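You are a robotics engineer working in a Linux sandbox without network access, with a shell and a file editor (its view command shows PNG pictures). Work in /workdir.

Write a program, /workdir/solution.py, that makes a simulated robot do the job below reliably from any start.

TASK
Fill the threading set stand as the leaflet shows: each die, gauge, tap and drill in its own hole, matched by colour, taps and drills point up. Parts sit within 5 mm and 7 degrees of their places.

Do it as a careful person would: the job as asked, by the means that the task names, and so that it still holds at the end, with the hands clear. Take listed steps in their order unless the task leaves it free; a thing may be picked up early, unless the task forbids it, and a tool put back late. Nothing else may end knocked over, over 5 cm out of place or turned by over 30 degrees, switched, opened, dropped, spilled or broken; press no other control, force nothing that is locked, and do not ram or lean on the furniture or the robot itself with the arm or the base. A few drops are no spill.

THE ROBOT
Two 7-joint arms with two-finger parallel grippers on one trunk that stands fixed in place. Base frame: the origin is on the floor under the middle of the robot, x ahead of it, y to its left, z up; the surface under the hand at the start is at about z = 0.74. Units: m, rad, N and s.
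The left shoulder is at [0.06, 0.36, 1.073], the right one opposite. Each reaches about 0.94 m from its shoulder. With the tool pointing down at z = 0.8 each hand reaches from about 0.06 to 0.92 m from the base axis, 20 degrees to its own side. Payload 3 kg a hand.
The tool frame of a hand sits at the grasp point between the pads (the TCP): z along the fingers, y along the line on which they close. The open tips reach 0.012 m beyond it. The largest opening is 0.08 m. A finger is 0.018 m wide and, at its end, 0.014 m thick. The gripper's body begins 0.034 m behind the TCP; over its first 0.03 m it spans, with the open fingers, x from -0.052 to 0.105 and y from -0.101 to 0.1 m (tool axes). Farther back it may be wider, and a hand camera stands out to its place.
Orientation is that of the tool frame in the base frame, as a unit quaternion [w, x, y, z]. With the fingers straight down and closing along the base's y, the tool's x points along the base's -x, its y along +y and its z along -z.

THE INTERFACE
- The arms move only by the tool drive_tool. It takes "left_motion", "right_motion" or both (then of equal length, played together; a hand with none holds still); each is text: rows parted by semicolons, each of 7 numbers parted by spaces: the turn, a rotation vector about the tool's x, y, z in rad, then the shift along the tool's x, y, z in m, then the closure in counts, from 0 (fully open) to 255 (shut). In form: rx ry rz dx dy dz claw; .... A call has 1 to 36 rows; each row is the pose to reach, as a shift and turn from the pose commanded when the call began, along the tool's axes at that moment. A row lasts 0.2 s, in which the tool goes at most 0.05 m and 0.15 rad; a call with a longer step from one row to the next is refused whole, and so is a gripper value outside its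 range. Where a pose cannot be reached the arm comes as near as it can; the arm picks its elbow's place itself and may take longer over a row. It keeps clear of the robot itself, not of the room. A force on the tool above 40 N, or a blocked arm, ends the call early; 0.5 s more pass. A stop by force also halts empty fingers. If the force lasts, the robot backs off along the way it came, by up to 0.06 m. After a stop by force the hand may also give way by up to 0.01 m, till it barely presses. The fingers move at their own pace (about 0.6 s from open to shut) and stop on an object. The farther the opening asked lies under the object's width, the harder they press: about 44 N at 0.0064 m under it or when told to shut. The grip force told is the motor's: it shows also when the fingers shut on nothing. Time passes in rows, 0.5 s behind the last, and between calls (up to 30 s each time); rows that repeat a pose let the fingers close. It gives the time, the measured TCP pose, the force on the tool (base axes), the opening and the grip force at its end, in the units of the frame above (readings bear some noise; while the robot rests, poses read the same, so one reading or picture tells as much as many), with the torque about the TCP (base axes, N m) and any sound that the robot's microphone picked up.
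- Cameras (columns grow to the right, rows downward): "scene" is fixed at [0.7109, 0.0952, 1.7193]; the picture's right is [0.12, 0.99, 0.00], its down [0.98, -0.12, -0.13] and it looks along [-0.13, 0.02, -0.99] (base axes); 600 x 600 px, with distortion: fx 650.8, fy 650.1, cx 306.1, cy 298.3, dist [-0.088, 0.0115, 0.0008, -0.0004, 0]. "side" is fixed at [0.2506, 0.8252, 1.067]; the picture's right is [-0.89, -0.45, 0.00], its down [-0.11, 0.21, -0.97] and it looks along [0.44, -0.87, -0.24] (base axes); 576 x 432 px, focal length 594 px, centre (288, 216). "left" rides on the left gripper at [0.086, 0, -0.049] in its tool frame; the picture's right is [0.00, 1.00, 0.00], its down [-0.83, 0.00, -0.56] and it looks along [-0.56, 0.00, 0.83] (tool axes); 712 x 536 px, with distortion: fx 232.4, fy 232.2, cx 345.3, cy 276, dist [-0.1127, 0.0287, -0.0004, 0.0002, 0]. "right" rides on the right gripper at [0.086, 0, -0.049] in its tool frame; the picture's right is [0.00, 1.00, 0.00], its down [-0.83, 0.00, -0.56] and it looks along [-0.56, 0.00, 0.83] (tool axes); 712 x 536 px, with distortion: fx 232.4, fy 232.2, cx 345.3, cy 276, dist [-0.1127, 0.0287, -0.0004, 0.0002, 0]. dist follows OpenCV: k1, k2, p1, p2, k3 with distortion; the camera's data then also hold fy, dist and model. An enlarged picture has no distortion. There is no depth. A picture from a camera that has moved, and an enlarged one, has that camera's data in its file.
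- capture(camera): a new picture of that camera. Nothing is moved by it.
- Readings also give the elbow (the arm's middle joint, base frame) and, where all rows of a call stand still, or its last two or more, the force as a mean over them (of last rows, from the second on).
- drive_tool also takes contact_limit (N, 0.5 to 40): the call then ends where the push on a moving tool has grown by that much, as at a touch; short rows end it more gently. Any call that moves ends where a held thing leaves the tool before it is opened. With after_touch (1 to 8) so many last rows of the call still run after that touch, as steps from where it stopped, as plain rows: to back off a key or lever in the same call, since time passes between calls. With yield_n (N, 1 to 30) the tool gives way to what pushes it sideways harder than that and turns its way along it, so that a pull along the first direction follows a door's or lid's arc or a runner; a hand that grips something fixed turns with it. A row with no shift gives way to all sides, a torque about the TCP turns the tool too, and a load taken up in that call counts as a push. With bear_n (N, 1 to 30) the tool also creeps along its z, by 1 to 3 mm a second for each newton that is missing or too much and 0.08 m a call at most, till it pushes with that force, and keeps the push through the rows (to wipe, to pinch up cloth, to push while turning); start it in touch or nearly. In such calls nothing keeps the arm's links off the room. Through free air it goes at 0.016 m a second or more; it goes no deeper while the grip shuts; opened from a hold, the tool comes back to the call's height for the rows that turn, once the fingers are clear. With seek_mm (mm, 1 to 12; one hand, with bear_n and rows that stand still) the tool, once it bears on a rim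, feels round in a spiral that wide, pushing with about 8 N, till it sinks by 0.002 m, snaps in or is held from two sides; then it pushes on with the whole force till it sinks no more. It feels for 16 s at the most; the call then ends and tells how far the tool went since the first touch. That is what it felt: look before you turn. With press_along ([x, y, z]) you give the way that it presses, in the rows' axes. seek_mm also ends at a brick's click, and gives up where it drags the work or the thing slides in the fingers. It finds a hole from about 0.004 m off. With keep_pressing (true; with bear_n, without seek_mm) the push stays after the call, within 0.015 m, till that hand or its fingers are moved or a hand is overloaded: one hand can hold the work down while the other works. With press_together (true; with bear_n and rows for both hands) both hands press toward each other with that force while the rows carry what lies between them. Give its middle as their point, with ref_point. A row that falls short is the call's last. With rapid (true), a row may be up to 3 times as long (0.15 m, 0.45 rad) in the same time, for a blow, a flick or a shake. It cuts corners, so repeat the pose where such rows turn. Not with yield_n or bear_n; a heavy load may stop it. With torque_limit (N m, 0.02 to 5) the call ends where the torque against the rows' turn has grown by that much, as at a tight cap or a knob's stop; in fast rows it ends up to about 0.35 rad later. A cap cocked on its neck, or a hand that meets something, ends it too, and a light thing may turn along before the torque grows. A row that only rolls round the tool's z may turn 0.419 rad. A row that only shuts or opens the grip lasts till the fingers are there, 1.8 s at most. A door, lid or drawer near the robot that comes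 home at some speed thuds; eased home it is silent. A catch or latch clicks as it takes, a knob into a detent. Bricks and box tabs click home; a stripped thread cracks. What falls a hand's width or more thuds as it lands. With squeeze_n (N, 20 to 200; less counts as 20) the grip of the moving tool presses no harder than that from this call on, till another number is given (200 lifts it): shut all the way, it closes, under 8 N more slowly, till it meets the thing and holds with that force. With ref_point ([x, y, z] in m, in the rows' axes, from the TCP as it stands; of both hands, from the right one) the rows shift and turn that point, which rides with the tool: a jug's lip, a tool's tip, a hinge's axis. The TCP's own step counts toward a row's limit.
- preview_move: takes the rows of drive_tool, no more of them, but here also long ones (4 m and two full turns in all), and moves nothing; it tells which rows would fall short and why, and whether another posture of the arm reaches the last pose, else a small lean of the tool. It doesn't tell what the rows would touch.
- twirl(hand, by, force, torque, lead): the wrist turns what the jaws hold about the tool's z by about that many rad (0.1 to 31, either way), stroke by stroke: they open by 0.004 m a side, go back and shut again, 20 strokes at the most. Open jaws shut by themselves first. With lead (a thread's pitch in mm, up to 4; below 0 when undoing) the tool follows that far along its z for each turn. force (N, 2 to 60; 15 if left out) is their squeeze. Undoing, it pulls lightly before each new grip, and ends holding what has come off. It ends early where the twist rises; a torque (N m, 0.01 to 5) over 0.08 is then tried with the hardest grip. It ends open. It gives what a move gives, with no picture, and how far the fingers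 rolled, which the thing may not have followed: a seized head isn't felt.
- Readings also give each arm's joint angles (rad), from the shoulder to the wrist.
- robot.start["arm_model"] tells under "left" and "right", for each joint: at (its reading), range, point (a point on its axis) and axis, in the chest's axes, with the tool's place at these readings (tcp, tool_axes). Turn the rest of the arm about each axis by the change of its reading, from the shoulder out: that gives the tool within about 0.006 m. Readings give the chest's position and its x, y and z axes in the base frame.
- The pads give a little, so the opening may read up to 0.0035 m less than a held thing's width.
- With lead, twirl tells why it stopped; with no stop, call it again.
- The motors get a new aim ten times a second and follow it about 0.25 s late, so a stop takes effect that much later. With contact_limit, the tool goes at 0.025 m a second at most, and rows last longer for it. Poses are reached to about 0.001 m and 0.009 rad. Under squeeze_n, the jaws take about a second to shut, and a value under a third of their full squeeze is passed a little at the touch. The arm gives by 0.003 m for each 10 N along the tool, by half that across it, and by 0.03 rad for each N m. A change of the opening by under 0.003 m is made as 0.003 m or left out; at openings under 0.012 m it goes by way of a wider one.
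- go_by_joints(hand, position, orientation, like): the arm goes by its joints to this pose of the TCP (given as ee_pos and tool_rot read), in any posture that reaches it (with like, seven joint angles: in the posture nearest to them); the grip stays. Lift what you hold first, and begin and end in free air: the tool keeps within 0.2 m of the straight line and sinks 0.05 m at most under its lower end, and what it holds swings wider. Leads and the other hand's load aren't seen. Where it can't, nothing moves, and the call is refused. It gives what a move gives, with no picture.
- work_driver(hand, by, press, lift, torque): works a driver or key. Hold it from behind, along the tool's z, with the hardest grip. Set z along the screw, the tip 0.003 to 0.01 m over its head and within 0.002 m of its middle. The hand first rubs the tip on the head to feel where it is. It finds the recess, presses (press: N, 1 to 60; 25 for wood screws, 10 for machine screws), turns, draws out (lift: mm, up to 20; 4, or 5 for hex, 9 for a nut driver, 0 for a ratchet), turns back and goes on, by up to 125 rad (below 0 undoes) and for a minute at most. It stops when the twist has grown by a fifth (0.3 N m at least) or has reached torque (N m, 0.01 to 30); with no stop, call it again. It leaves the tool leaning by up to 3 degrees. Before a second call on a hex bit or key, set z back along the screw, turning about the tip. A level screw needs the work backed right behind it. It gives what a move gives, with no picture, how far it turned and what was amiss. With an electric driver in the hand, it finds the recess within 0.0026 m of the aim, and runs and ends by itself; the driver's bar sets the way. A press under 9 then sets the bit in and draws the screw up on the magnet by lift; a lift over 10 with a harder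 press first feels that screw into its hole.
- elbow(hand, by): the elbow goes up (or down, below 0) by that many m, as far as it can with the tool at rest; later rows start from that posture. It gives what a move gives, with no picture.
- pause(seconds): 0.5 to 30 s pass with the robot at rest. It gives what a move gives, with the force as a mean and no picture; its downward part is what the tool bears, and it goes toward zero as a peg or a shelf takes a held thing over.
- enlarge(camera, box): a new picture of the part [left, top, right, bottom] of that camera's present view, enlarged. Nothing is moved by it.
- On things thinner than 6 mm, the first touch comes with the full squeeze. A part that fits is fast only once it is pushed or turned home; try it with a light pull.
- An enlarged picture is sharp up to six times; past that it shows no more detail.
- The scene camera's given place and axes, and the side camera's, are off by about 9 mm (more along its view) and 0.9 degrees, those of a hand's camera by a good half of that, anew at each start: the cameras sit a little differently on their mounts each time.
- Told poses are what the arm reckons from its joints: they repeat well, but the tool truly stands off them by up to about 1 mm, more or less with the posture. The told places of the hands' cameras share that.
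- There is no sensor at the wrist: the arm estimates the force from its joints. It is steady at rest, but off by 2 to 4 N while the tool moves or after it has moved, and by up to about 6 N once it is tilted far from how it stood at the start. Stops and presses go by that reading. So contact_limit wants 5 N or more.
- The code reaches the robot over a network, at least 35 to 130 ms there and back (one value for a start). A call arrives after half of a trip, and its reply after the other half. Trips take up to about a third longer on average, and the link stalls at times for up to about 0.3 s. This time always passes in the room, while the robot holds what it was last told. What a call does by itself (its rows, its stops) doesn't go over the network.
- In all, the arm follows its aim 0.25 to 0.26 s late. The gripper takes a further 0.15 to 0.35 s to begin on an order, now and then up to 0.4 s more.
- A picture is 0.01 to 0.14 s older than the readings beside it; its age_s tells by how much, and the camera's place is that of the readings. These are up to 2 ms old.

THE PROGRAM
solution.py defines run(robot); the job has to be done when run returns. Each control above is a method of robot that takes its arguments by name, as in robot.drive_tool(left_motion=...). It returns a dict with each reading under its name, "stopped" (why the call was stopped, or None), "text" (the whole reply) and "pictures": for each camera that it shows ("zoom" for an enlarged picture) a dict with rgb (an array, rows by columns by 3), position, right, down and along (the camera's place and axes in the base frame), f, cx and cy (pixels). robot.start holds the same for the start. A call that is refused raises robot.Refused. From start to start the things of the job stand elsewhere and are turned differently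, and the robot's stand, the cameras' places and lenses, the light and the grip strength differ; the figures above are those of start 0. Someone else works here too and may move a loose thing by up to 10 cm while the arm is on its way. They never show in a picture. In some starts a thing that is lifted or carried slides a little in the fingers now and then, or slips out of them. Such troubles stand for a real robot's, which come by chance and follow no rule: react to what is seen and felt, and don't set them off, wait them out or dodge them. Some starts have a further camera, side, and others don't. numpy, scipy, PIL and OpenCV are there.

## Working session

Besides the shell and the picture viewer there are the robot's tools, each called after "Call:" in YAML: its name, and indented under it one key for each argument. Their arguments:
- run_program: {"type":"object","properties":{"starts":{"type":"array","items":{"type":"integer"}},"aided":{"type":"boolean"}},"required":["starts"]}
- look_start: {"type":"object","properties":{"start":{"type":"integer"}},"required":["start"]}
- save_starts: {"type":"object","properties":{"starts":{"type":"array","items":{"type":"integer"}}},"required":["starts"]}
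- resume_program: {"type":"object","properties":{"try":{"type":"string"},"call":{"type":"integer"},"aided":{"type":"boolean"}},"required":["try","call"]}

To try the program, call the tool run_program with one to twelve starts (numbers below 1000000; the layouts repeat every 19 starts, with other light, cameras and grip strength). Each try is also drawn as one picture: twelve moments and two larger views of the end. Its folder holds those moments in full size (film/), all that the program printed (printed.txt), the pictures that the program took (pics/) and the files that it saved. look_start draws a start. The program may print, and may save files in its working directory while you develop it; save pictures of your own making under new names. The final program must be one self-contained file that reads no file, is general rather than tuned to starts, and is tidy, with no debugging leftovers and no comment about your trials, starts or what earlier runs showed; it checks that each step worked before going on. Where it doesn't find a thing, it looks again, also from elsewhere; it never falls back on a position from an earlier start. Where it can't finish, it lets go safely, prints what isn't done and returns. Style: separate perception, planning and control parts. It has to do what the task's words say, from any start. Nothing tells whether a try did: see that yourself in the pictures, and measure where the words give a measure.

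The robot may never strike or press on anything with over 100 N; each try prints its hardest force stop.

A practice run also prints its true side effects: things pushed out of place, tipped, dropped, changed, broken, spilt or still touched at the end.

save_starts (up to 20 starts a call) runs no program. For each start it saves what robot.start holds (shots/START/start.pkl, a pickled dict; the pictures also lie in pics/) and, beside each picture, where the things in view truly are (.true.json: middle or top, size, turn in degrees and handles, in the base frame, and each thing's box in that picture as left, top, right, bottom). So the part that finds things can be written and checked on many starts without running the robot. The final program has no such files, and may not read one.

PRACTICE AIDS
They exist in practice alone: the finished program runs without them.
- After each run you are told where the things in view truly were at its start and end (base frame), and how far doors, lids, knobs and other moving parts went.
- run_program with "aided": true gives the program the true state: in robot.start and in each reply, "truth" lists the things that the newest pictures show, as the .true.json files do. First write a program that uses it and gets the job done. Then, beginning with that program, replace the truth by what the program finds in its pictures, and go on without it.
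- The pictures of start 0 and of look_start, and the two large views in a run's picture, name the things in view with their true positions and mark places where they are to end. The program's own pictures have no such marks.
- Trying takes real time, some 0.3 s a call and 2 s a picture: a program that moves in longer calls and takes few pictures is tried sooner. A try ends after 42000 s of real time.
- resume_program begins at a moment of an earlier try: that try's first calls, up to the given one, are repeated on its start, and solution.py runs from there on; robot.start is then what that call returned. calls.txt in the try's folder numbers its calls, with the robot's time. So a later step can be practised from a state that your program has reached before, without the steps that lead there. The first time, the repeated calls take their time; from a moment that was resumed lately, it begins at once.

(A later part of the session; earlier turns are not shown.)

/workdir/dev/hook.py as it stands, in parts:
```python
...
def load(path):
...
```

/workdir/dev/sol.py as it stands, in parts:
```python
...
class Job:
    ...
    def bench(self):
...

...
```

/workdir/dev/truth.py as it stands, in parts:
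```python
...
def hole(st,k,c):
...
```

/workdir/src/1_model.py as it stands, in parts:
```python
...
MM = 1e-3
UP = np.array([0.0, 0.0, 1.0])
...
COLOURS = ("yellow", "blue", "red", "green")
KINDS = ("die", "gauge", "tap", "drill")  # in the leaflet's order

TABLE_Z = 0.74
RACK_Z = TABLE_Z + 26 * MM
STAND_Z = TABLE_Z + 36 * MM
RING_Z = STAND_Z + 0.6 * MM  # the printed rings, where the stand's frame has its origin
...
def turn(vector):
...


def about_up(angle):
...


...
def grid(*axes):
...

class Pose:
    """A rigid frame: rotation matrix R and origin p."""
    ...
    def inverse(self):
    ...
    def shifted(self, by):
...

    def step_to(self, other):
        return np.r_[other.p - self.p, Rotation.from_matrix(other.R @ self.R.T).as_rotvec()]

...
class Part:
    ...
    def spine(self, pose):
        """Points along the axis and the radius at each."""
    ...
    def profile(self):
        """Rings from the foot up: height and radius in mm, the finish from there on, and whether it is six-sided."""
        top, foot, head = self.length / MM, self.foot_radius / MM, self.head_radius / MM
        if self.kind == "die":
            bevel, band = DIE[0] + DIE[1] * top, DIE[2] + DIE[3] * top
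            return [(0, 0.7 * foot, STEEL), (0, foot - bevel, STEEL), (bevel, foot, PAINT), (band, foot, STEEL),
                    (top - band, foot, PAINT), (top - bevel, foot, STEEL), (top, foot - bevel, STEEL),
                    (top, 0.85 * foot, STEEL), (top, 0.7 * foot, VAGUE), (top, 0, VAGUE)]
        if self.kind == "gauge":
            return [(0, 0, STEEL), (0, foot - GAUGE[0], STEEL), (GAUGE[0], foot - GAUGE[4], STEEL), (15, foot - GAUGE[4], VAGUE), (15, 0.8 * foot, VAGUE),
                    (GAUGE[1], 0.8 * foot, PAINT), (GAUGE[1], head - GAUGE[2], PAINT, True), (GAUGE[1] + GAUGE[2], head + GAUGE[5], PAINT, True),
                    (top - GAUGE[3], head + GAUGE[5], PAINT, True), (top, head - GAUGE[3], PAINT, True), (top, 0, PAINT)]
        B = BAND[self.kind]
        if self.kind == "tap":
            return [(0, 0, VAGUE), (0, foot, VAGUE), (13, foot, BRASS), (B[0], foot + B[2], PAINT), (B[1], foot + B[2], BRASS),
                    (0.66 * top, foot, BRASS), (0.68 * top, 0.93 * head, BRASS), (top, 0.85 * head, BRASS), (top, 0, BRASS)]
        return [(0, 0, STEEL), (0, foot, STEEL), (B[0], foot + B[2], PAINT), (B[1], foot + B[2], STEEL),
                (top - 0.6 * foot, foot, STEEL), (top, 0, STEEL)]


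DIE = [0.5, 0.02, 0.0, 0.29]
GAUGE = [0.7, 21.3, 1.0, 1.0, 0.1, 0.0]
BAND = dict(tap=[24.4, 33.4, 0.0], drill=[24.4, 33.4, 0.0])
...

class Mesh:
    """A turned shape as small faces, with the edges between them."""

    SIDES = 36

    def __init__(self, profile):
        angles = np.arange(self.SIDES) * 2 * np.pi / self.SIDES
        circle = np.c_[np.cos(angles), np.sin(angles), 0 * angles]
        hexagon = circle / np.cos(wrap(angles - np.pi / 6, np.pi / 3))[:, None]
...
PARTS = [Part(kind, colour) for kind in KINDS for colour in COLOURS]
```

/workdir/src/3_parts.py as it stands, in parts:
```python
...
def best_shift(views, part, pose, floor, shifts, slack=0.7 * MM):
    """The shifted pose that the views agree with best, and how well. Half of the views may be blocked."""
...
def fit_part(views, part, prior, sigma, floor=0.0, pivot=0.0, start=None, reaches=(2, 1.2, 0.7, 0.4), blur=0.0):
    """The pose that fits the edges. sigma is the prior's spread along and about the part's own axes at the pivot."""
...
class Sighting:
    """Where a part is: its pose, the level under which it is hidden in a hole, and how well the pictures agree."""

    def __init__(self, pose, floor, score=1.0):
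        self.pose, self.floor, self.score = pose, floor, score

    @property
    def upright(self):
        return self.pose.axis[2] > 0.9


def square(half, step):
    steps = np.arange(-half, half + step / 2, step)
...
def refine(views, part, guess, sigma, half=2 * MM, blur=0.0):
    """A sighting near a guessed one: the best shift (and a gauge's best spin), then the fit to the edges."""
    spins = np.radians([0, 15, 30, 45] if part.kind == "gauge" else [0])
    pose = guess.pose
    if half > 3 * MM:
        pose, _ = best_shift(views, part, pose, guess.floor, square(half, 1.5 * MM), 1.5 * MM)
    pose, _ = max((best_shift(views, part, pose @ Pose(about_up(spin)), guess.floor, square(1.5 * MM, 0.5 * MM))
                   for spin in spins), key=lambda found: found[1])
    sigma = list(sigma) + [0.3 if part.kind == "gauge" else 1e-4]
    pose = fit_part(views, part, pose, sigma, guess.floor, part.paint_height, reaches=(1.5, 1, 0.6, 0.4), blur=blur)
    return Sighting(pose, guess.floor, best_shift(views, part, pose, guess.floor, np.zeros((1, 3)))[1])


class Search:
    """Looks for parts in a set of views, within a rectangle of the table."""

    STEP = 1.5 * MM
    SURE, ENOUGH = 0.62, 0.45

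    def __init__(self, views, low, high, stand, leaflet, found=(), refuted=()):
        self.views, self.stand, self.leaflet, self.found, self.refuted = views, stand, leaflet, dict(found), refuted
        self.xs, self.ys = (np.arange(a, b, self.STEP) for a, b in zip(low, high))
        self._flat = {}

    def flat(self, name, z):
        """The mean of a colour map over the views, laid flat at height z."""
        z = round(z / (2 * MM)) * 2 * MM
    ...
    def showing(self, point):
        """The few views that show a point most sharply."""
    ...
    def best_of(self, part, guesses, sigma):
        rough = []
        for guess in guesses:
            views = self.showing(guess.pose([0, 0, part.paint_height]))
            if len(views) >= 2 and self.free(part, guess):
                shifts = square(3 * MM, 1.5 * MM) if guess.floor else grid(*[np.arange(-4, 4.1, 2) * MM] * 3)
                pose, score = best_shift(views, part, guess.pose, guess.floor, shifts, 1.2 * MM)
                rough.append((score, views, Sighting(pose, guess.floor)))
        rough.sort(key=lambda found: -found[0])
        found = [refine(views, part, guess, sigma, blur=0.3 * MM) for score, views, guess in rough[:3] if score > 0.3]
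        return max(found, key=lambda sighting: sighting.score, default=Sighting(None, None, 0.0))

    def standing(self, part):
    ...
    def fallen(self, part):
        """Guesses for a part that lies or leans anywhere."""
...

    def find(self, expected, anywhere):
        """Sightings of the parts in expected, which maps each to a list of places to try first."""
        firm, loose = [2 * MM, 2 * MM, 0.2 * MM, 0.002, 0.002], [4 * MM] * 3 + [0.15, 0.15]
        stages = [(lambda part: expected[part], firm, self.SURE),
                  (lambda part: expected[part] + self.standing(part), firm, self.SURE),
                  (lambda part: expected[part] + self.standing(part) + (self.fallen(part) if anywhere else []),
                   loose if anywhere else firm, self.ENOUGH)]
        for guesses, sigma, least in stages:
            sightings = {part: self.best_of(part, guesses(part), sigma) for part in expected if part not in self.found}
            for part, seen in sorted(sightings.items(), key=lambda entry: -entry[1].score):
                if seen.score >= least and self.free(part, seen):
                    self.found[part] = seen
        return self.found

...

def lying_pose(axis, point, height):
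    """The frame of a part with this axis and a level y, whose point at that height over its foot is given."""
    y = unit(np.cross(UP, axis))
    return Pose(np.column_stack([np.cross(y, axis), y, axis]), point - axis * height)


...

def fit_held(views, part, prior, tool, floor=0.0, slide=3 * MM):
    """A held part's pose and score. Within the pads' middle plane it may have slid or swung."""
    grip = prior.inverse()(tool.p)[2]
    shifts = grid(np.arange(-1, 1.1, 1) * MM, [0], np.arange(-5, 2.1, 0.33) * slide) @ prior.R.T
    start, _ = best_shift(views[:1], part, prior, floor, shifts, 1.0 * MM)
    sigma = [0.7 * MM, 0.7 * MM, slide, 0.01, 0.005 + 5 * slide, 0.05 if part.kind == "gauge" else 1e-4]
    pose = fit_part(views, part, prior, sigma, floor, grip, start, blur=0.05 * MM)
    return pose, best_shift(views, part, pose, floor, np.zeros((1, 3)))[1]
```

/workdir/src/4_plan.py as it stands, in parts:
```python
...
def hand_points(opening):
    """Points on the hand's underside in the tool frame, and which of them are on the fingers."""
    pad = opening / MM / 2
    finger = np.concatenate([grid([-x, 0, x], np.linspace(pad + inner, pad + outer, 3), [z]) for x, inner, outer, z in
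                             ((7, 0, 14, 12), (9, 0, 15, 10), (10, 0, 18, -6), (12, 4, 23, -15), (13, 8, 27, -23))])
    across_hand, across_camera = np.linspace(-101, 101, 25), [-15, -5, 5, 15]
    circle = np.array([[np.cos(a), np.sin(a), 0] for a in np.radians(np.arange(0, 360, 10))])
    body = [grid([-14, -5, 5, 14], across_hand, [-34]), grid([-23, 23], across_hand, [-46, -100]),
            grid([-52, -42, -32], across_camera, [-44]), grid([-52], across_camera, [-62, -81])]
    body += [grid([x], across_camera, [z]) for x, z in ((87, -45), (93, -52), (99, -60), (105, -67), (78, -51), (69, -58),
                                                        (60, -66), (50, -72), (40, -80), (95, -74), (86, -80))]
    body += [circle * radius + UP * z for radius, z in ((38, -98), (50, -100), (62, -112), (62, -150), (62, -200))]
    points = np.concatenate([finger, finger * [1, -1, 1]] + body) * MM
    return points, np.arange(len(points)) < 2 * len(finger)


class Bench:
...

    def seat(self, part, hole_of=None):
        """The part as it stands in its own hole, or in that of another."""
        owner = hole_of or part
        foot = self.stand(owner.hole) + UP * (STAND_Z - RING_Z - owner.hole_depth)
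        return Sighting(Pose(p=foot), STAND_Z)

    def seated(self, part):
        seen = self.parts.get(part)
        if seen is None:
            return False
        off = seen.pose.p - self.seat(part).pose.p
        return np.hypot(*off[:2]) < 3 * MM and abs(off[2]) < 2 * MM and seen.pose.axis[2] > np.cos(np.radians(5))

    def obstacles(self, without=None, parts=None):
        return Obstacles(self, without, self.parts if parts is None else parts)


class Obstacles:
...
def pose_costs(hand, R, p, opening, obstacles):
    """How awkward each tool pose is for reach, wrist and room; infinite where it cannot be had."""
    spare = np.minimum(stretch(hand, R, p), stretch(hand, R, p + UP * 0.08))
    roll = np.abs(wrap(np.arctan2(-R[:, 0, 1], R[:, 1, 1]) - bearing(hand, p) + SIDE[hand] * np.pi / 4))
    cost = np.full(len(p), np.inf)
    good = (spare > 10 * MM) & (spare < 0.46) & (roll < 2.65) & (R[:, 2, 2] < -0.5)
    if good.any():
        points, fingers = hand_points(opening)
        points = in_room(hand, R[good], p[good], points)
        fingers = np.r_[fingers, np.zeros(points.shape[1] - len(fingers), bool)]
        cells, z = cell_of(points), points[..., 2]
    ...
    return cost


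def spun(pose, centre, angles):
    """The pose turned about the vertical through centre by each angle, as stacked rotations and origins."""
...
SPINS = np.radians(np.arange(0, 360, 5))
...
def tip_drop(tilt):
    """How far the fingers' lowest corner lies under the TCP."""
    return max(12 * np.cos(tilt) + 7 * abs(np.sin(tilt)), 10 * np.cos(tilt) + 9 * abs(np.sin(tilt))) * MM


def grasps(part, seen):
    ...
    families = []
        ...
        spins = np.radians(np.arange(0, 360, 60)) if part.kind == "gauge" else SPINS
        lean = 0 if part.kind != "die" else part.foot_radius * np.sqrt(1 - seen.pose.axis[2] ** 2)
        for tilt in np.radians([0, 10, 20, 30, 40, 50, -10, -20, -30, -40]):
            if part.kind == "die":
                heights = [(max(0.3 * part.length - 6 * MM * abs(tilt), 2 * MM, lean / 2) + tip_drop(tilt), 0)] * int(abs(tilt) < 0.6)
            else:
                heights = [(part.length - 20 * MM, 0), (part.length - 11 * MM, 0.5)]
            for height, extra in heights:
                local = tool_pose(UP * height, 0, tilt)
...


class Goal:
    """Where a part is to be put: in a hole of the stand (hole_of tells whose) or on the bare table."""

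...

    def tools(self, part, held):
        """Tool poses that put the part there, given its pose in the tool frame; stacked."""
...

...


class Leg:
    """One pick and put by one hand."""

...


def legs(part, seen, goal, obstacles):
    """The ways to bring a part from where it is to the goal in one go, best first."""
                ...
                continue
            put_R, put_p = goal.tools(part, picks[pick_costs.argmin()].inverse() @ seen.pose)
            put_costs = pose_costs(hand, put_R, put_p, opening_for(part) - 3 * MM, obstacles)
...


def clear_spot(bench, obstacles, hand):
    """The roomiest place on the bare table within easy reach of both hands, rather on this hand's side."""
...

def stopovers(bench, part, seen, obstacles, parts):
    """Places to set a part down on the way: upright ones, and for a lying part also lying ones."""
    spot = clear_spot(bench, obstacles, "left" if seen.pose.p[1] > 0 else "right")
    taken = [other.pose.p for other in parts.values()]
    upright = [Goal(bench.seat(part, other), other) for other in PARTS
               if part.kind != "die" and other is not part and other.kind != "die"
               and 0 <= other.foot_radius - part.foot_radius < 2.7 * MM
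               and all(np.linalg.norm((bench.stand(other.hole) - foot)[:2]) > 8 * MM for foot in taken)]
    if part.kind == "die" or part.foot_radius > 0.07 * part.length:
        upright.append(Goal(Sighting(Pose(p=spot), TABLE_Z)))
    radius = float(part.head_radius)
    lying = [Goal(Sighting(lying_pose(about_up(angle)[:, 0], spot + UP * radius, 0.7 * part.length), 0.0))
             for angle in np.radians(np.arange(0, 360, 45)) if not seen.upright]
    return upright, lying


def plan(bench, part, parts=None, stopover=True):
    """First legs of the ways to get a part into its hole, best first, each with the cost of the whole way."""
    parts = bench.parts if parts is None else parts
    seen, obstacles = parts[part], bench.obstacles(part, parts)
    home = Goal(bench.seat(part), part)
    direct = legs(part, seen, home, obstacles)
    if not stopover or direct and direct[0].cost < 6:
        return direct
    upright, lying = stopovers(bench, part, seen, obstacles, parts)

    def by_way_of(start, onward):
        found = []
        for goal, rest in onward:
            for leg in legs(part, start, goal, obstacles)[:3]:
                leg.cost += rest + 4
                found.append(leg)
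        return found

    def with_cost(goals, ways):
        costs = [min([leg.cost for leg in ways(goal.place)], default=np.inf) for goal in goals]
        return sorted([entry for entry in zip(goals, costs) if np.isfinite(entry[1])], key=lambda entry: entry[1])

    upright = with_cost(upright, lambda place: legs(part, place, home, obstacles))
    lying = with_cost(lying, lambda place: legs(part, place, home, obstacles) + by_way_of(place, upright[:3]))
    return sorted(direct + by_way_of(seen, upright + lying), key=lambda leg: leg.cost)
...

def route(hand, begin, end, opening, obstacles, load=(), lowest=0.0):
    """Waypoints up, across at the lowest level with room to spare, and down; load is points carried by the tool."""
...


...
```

```bash
cd /workdir; cp -r src src_c3; python3 - <<'E'
import re
def sub(f,a,b):
    s=open(f).read(); assert s.count(a)==1,(f,a,s.count(a)); open(f,'w').write(s.replace(a,b))
f='src/1_model.py'
s=open(f).read()
a=s.index('        if self.kind == "die":\n            bevel, band'); b=s.index('class Mesh')
s=s[:a]+'''        if self.kind == "die":
            bevel, band = 0.5 + 0.02 * top, 0.29 * top
            return [(0, 0.7 * foot, STEEL), (0, foot - bevel, STEEL), (bevel, foot, PAINT), (band, foot, STEEL),
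                    (top - band, foot, PAINT), (top - bevel, foot, STEEL), (top, foot - bevel, STEEL),
                    (top, 0.85 * foot, STEEL), (top, 0.7 * foot, VAGUE), (top, 0, VAGUE)]
        if self.kind == "gauge":
            return [(0, 0, VAGUE), (0, foot - 0.1, VAGUE), (3.5, foot - 0.1, STEEL), (16, foot - 0.1, VAGUE),
                    (16, 0.8 * foot, VAGUE), (21.3, 0.8 * foot, PAINT), (21.3, head - 1, PAINT, True),
                    (22.3, head, PAINT, True), (top - 1, head, PAINT, True), (top, head - 1, PAINT, True),
                    (top, 0, PAINT)]
        if self.kind == "tap":
            return [(0, 0, VAGUE), (0, foot, VAGUE), (13, foot, BRASS), (24.4, foot, PAINT), (33.4, foot, BRASS),
                    (0.66 * top, foot, BRASS), (0.68 * top, 0.93 * head, BRASS), (top, 0.85 * head, BRASS),
                    (top, 0, BRASS)]
        return [(0, 0, STEEL), (0, foot, STEEL), (24.4, foot, PAINT), (33.4, foot, STEEL),
                (top - 0.6 * foot, foot, STEEL), (top, 0, STEEL)]


'''+s[b:]
s=s.replace('''KINDS = ("die", "gauge", "tap", "drill")  # in the leaflet's order
''','''KINDS = ("die", "gauge", "tap", "drill")  # in the leaflet's order
PAINT, STEEL, BRASS, VAGUE = range(4)  # finishes of a part's surface; a vague one is not looked for
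''')
s=s.replace('''    def step_to(self, other):''','''    def swung(self, vector, centre):
        """This frame turned about a point."""
        return Pose(turn(vector), centre) @ self.shifted(-centre)

    def step_to(self, other):''')
s=s.replace('''    @property
    def yaw(self):''','''    @property
    def lean(self):
        return np.arccos(np.clip(self.R[2, 2], -1, 1))

    @property
    def yaw(self):''')
open(f,'w').write(s)

f='src/3_parts.py'
sub(f,'''    """Where a part is: its pose, the level under which it is hidden in a hole, and how well the pictures agree."""

    def __init__(self, pose, floor, score=1.0):
        self.pose, self.floor, self.score = pose, floor, score

    @property
    def upright(self):
        return self.pose.axis[2] > 0.9
''','''    """Where a part is: its pose, the level under which it is hidden in a hole, how well the pictures agree,
    and the part whose hole in the stand it sits in, if any."""

    def __init__(self, pose, floor, score=1.0, hole_of=None):
        self.pose, self.floor, self.score, self.hole_of = pose, floor, score, hole_of

    @property
    def upright(self):
        return self.pose.axis[2] > 0.9

    @property
    def depth(self):
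        return max(self.floor - self.pose.p[2], 0)


SURE, ENOUGH = 0.62, 0.45  # scores of sightings


def seat_in(stand, owner):
    """Where a part is that sits in the owner's hole."""
    return Sighting(Pose(p=stand(owner.hole) + UP * (STAND_Z - RING_Z - owner.hole_depth)), STAND_Z, hole_of=owner)
''')
sub(f,'[0, 15, 30, 45] if part.kind == "gauge" else [0])\n    pose = guess.pose','[0, 15, 30, -15] if part.kind == "gauge" else [0])\n    pose = guess.pose')
sub(f,'''class Search:
    """Looks for parts in a set of views, within a rectangle of the table."""

    STEP = 1.5 * MM
    SURE, ENOUGH = 0.62, 0.45
''','''def fit_in_hole(views, part, seat):
    """A sighting at a hole of the stand, where a slender part may lean and a die may be caught on the rim."""
    middle = seat.pose.p + UP * seat.depth / 2
    slack = seat.hole_of.foot_radius - part.foot_radius + 0.5 * MM
    axes = [about_up(angle)[:, 0] for angle in np.radians(np.arange(0, 360, 45))]
    if part.kind == "die":
        guesses = [Pose(turn(axis * seat.depth / 2 / part.foot_radius), middle + np.cross(UP, axis) * 1.5 * MM)
                   for axis in axes]
    else:
        guesses = [seat.pose.swung(axis * 1.6 * slack / seat.depth, middle) for axis in axes]
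    pose, score = max((best_shift(views, part, guess, seat.floor, square(1 * MM, 1 * MM), 1 * MM)
                       for guess in [seat.pose] + guesses), key=lambda found: found[1])
    if score < 0.3:
        return Sighting(pose, seat.floor, score)
    seen = refine(views, part, Sighting(pose, seat.floor), [0.5 * MM, 0.5 * MM, 0.1 * MM, 0.02, 0.02], blur=0.3 * MM)
    off = seen.pose(UP * seat.depth / 2) - middle
    may_lean = np.radians(3.5) if part.kind == "die" else np.radians(3.5) + 2 * slack / seat.depth
    if seen.score >= ENOUGH and np.linalg.norm(off) < 3.5 * MM + slack and seen.pose.lean < may_lean:
        seen.hole_of = seat.hole_of
    return seen


class Search:
    """Looks for parts in a set of views, within a rectangle of the table."""

    STEP = 1.5 * MM
''')
s=open(f).read()
a=s.index('    def find(self, expected, anywhere):'); b=s.index('def lying_pose')
s=s[:a]+'''    def at_its_hole(self, part):
        seat = seat_in(self.stand, part)
        views = self.showing(seat.pose(UP * part.paint_height))
        return fit_in_hole(views, part, seat) if len(views) >= 2 else Sighting(None, None, 0.0)

    def find(self, expected):
        """Sightings of all parts that can be found; expected maps each part to a list of places to try early."""
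        firm, loose = [2 * MM, 2 * MM, 0.2 * MM, 0.002, 0.002], [4 * MM] * 3 + [0.15, 0.15]
        stages = [(self.at_its_hole, 0.5),
                  (lambda part: self.best_of(part, expected[part], firm), SURE),
                  (lambda part: self.best_of(part, expected[part] + self.standing(part), firm), SURE),
                  (lambda part: self.best_of(part, expected[part] + self.standing(part) + self.fallen(part), loose),
                   ENOUGH)]
        for look, least in stages:
            sightings = {part: look(part) for part in PARTS if part not in self.found}
            for part, seen in sorted(sightings.items(), key=lambda entry: -entry[1].score):
                doubted = seen.score < 0.7 and self.refuted_at(part, seen)
                if seen.score >= least and not doubted and self.free(part, seen):
                    self.found[part] = seen
        return self.found

    def refuted_at(self, part, sighting):
        """Has a close look shown that the part is not at this place?"""
        return sighting.pose is not None and any(
            other is part and np.linalg.norm(point - sighting.pose(UP * part.paint_height)) < 12 * MM
            for other, point in self.refuted)

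    def free(self, part, sighting):
        """Is this place not taken by another part?"""
        middle = sighting.pose(UP * part.paint_height)
        return all(np.min(np.linalg.norm(other.spine(seen.pose)[0] - middle, axis=1)) > 6 * MM
                   and (other.colour != part.colour
                        or np.linalg.norm(seen.pose(UP * other.paint_height) - middle) > 12 * MM)
                   for other, seen in self.found.items())


'''+s[b:]
s=s.replace('''        return max(found, key=lambda sighting: sighting.score, default=Sighting(None, None, 0.0))''','''        found = [seen for seen in found if seen.score >= 0.7 or not self.refuted_at(part, seen)]
        return max(found, key=lambda sighting: sighting.score, default=Sighting(None, None, 0.0))''')
s=s.replace('''                doubted = seen.score < 0.7 and self.refuted_at(part, seen)
                if seen.score >= least and not doubted and self.free(part, seen):''','''                if seen.score >= least and self.free(part, seen):''')
s=s.replace('''        return sighting.pose is not None and any(
            other is part and np.linalg.norm(point - sighting.pose(UP * part.paint_height)) < 12 * MM
            for other, point in self.refuted)''','''        middle = sighting.pose(UP * part.paint_height)
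        return any(other is part and np.linalg.norm(point - middle) < 12 * MM for other, point in self.refuted)''')
a=s.index('def fit_held')
s=s[:a]+'''def fit_held(views, part, prior, tool, floor=0.0, slide=3 * MM):
    """A held part's pose and score. Within the pads' middle plane it may have slid by about so much, and swung."""
    grip = prior.inverse()(tool.p)[2]
    shifts = grid(np.arange(-1, 1.1, 1) * MM, [0], np.arange(-5, 2.1, 0.33) * slide) @ prior.R.T
    start, _ = best_shift(views[:1], part, prior, floor, shifts, 1.0 * MM)
    sigma = [0.7 * MM, 0.7 * MM, slide, 0.01, 0.005 + 5 * slide, 0.05 if part.kind == "gauge" else 1e-4]
    pose = fit_part(views, part, prior, sigma, floor, grip, start, blur=0.05 * MM)
    return pose, best_shift(views[:1], part, pose, floor, np.zeros((1, 3)))[1]


def search_held(views, part, prior, tool, floor=0.0):
    """The same for a part that may sit quite differently between the pads."""
    grip = prior(UP * prior.inverse()(tool.p)[2])
    shifts = grid(np.arange(-6, 6.1, 1.5) * MM, [0], np.arange(-12, 12.1, 1.5) * MM) @ tool.R.T
    spins = np.radians([0, 15, 30, -15] if part.kind == "gauge" else [0])
    swings = [0, 0.04, -0.04, 0.09, -0.09, 0.15, -0.15, 0.23, -0.23, 0.33, -0.33]
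    rough = [best_shift(views[:1], part, prior.swung(tool.R[:, 1] * swing, grip) @ Pose(about_up(spin)), floor, shifts,
                        1.2 * MM) for swing in swings for spin in spins]
    rough.sort(key=lambda found: -found[1])
    return max((fit_held(views, part, pose, tool, floor, 2 * MM) for pose, _ in rough[:4]), key=lambda found: found[1])
'''
open(f,'w').write(s)

f='src/4_plan.py'
sub(f,'((7, 0, 14, 12), (9, 0, 15, 10),','((7, 0, 14, 13), (9, 0, 15, 11),')
s=open(f).read()
a=s.index('    def seat(self, part, hole_of=None):'); b=s.index('    def obstacles(self, without')
s=s[:a]+'''    def seated(self, part):
        return part in self.parts and self.parts[part].hole_of is part

    def move_stand(self, stand):
        """Note the stand's new place; what sits in it has gone along."""
        for seen in self.parts.values():
            if seen.floor == STAND_Z:
                seen.pose = stand @ self.stand.inverse() @ seen.pose
        self.stand = stand

'''+s[b:]
s=s.replace('good = (spare > 10 * MM)','good = (spare > 6 * MM)')
s=s.replace('return max(12 * np.cos(tilt) + 7 * abs(np.sin(tilt)), 10 * np.cos(tilt) + 9 * abs(np.sin(tilt))) * MM','return max(13 * np.cos(tilt) + 7 * abs(np.sin(tilt)), 11 * np.cos(tilt) + 9 * abs(np.sin(tilt))) * MM')
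s=s.replace('''        for tilt in np.radians([0, 10, 20, 30, 40, 50, -10, -20, -30, -40]):
            if part.kind == "die":
                heights = [(max(0.3 * part.length - 6 * MM * abs(tilt), 2 * MM, lean / 2) + tip_drop(tilt), 0)] * int(abs(tilt) < 0.6)
            else:
                heights = [(part.length - 20 * MM, 0), (part.length - 11 * MM, 0.5)]
''','''        for tilt in np.radians([0, 10, 20, 30, 40, 50, -10, -20, -30, -40, -50]):
            if part.kind != "die":
                heights = [(part.length - 20 * MM, 0), (part.length - 11 * MM, 0.5)]
            elif abs(tilt) < 0.6:
                heights = [(max(0.3 * part.length - 4 * MM * abs(tilt), 2.2 * MM, lean / 2) + tip_drop(tilt), 0)]
            else:
                heights = []
''')
s=s.replace("lean = 0 if part.kind != \"die\" else part.foot_radius * np.sqrt(1 - seen.pose.axis[2] ** 2)","lean = part.foot_radius * np.sin(seen.pose.lean)")
a=s.index('class Goal:'); b=s.index('class Leg:')
s=s[:a]+'''def tools_for(held, goal):
    """Stacked tool poses that put a part at the goal, given the part's pose in the tool frame."""
    target = goal.pose
    if not goal.upright:
        above, back = target.R.T @ UP, -held.R[2]
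        target = target @ Pose(about_up(np.arctan2(above[1], above[0]) - np.arctan2(back[1], back[0])))
    tool = target @ held.inverse()
    points, fingers = hand_points(0.03)
    tool = tool.shifted(UP * np.clip(max(goal.floor, TABLE_Z) + MM - tool(points[fingers])[:, 2].min(), 0, 16 * MM))
    return spun(tool, target.p, SPINS if goal.upright else [0.0])


'''+s[b:]
s=s.replace('''    """One pick and put by one hand."""''','''    """One pick and put by one hand: the two tool poses, and the goal as a sighting to be."""''')
s=s.replace('goal.tools(part, picks[pick_costs.argmin()].inverse() @ seen.pose)','tools_for(picks[pick_costs.argmin()].inverse() @ seen.pose, goal)')
a=s.index('def stopovers'); b=s.index('def route')
s=s[:a]+'''def stopovers(bench, part, seen, obstacles, parts):
    """Upright and lying places where a part can be set down on the way, to be taken anew."""
    spot = clear_spot(bench, obstacles, "left" if seen.pose.p[1] > 0 else "right")
    taken = [other.pose.p for other in parts.values()]
    upright = [seat_in(bench.stand, other) for other in PARTS
               if other is not part and "die" not in (part.kind, other.kind)
               and 0 <= other.foot_radius - part.foot_radius < 2.1 * MM
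               and all(np.linalg.norm((bench.stand(other.hole) - foot)[:2]) > 8 * MM for foot in taken)]
    if part.foot_radius > 0.07 * part.length:
        upright.append(Sighting(Pose(p=spot), TABLE_Z))
    lying = [Sighting(lying_pose(about_up(angle)[:, 0], spot + UP * part.head_radius, 0.7 * part.length), 0.0)
             for angle in np.radians(np.arange(0, 360, 45)) if part.kind != "die" or not seen.upright]
    return upright, lying


def plan(bench, part, parts=None, stopover=True):
    """First legs of the ways to get a part into its hole, best first, each with the cost of the whole way."""
    parts = bench.parts if parts is None else parts
    seen, obstacles, home = parts[part], bench.obstacles(part, parts), seat_in(bench.stand, part)
    direct = legs(part, seen, home, obstacles)
    if not stopover or direct and direct[0].cost < 7:
        return direct
    upright, lying = stopovers(bench, part, seen, obstacles, parts)

    def by_way_of(start, onward):
        found = []
        for goal, rest in onward:
            for leg in legs(part, start, goal, obstacles)[:3]:
                leg.cost += rest + (4 if goal.upright or not start.upright else 8)
                found.append(leg)
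        return found

    def with_cost(goals, ways):
        costs = [min([leg.cost for leg in ways(goal)], default=np.inf) for goal in goals]
        return sorted([entry for entry in zip(goals, costs) if np.isfinite(entry[1])], key=lambda entry: entry[1])

    upright = with_cost(upright, lambda place: legs(part, place, home, obstacles))
    lying = with_cost(lying, lambda place: legs(part, place, home, obstacles) + by_way_of(place, upright[:3]))
    return sorted(direct + by_way_of(seen, upright + lying), key=lambda leg: leg.cost)


def best_order(bench, parts):
    """The order in which these parts stand least in each other's way; those that need a free hole come early."""
    costs = {}

    def cost(part, before):
        if (part, before) not in costs:
            places = {**bench.parts, **{other: seat_in(bench.stand, other) for other in before}}
            direct = plan(bench, part, places, stopover=False)
            costs[part, before] = direct[0].cost if direct else 12 + 3 * len(before)
        return costs[part, before]

    return list(min(itertools.permutations(parts),
                    key=lambda order: sum(cost(part, frozenset(order[:k])) for k, part in enumerate(order))))


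'''+s[b:]
open(f,'w').write(s)
E
python3 - <<'E'
import sys; sys.path.insert(0,'/workdir/dev')
import hook,pickle
with open('/workdir/runs/010_start5/log.pkl','rb') as f:
    seen=set()
    for i in range(130):
        name,kw,r=pickle.load(f)
        if name not in seen: seen.add(name); print(name,list(r.keys()))
E
grep -o "work [0-9.]* held \[[^]]*\] [0-9]*" runs/010_start5/dev.txt | awk '{print $NF}' | sort -n | uniq -c | head -5; grep "leg .*\(tap\|drill\)" runs/010_start5/dev.txt | cut -c1-80; grep -h "left the tool" runs/00*/replies.txt | head -3 | cut -c1-400
```

```text
start ['stopped', 'text', 'time_s', 'left_ee_pos', 'left_tool_rot', 'left_wrist_force', 'left_wrist_torque', 'left_opening', 'left_gripper_force', 'left_joint angles', 'left_elbow', 'right_ee_pos', 'right_tool_rot', 'right_wrist_force', 'right_wrist_torque', 'right_opening', 'right_gripper_force', 'right_joint angles', 'right_elbow', 'chest position', 'chest axes', 'arm_model']
drive_tool ['stopped', 'text', 'time_s', 'left_ee_pos', 'left_tool_rot', 'left_wrist_force', 'left_mean force', 'left_wrist_torque', 'left_opening', 'left_gripper_force', 'left_joint angles', 'left_elbow', 'right_ee_pos', 'right_tool_rot', 'right_wrist_force', 'right_mean force', 'right_wrist_torque', 'right_opening', 'right_gripper_force', 'right_joint angles', 'right_elbow', "left joints allow a turn about the tool's z of", 'chest position', 'chest axes', 'pictures']
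capture ['stopped', 'text', 'taken', 'pictures']
enlarge ['stopped', 'text', '3.21 times; it has an f, cx and cy of its own', 'pictures']
preview_move ['stopped', 'text', 'right hand would fall short', 'pictures']
      4 8
      1 9
      3 10
     31 11
     33 12
[2373 2131s] leg blue tap left 3.6 tilt -30 blue tap
[2671 2388s] leg blue tap left 3.1 tilt -20 blue tap
[2713 2432s] leg green tap right 0.8 tilt -10 green tap
[2751 2469s] leg yellow tap right 1.4 tilt 1 yellow tap
[2938 2623s] leg red tap left 2.0 tilt -20 red tap
[3193 2861s] leg blue drill right 0.2 tilt 0 blue drill
[3229 2898s] leg red drill right 0.1 tilt 0 red drill
[3375 3025s] leg yellow tap right 2.3 tilt 0 yellow tap
[3380 3029s] leg yellow tap right 2.3 tilt -9 yellow tap
[3416 3068s] leg green drill left 0.0 tilt 0 green drill
[3583 3215s] leg green drill left 0.0 tilt 0 green drill
[3622 3257s] leg yellow drill left 0.0 tilt 0 yellow drill
```

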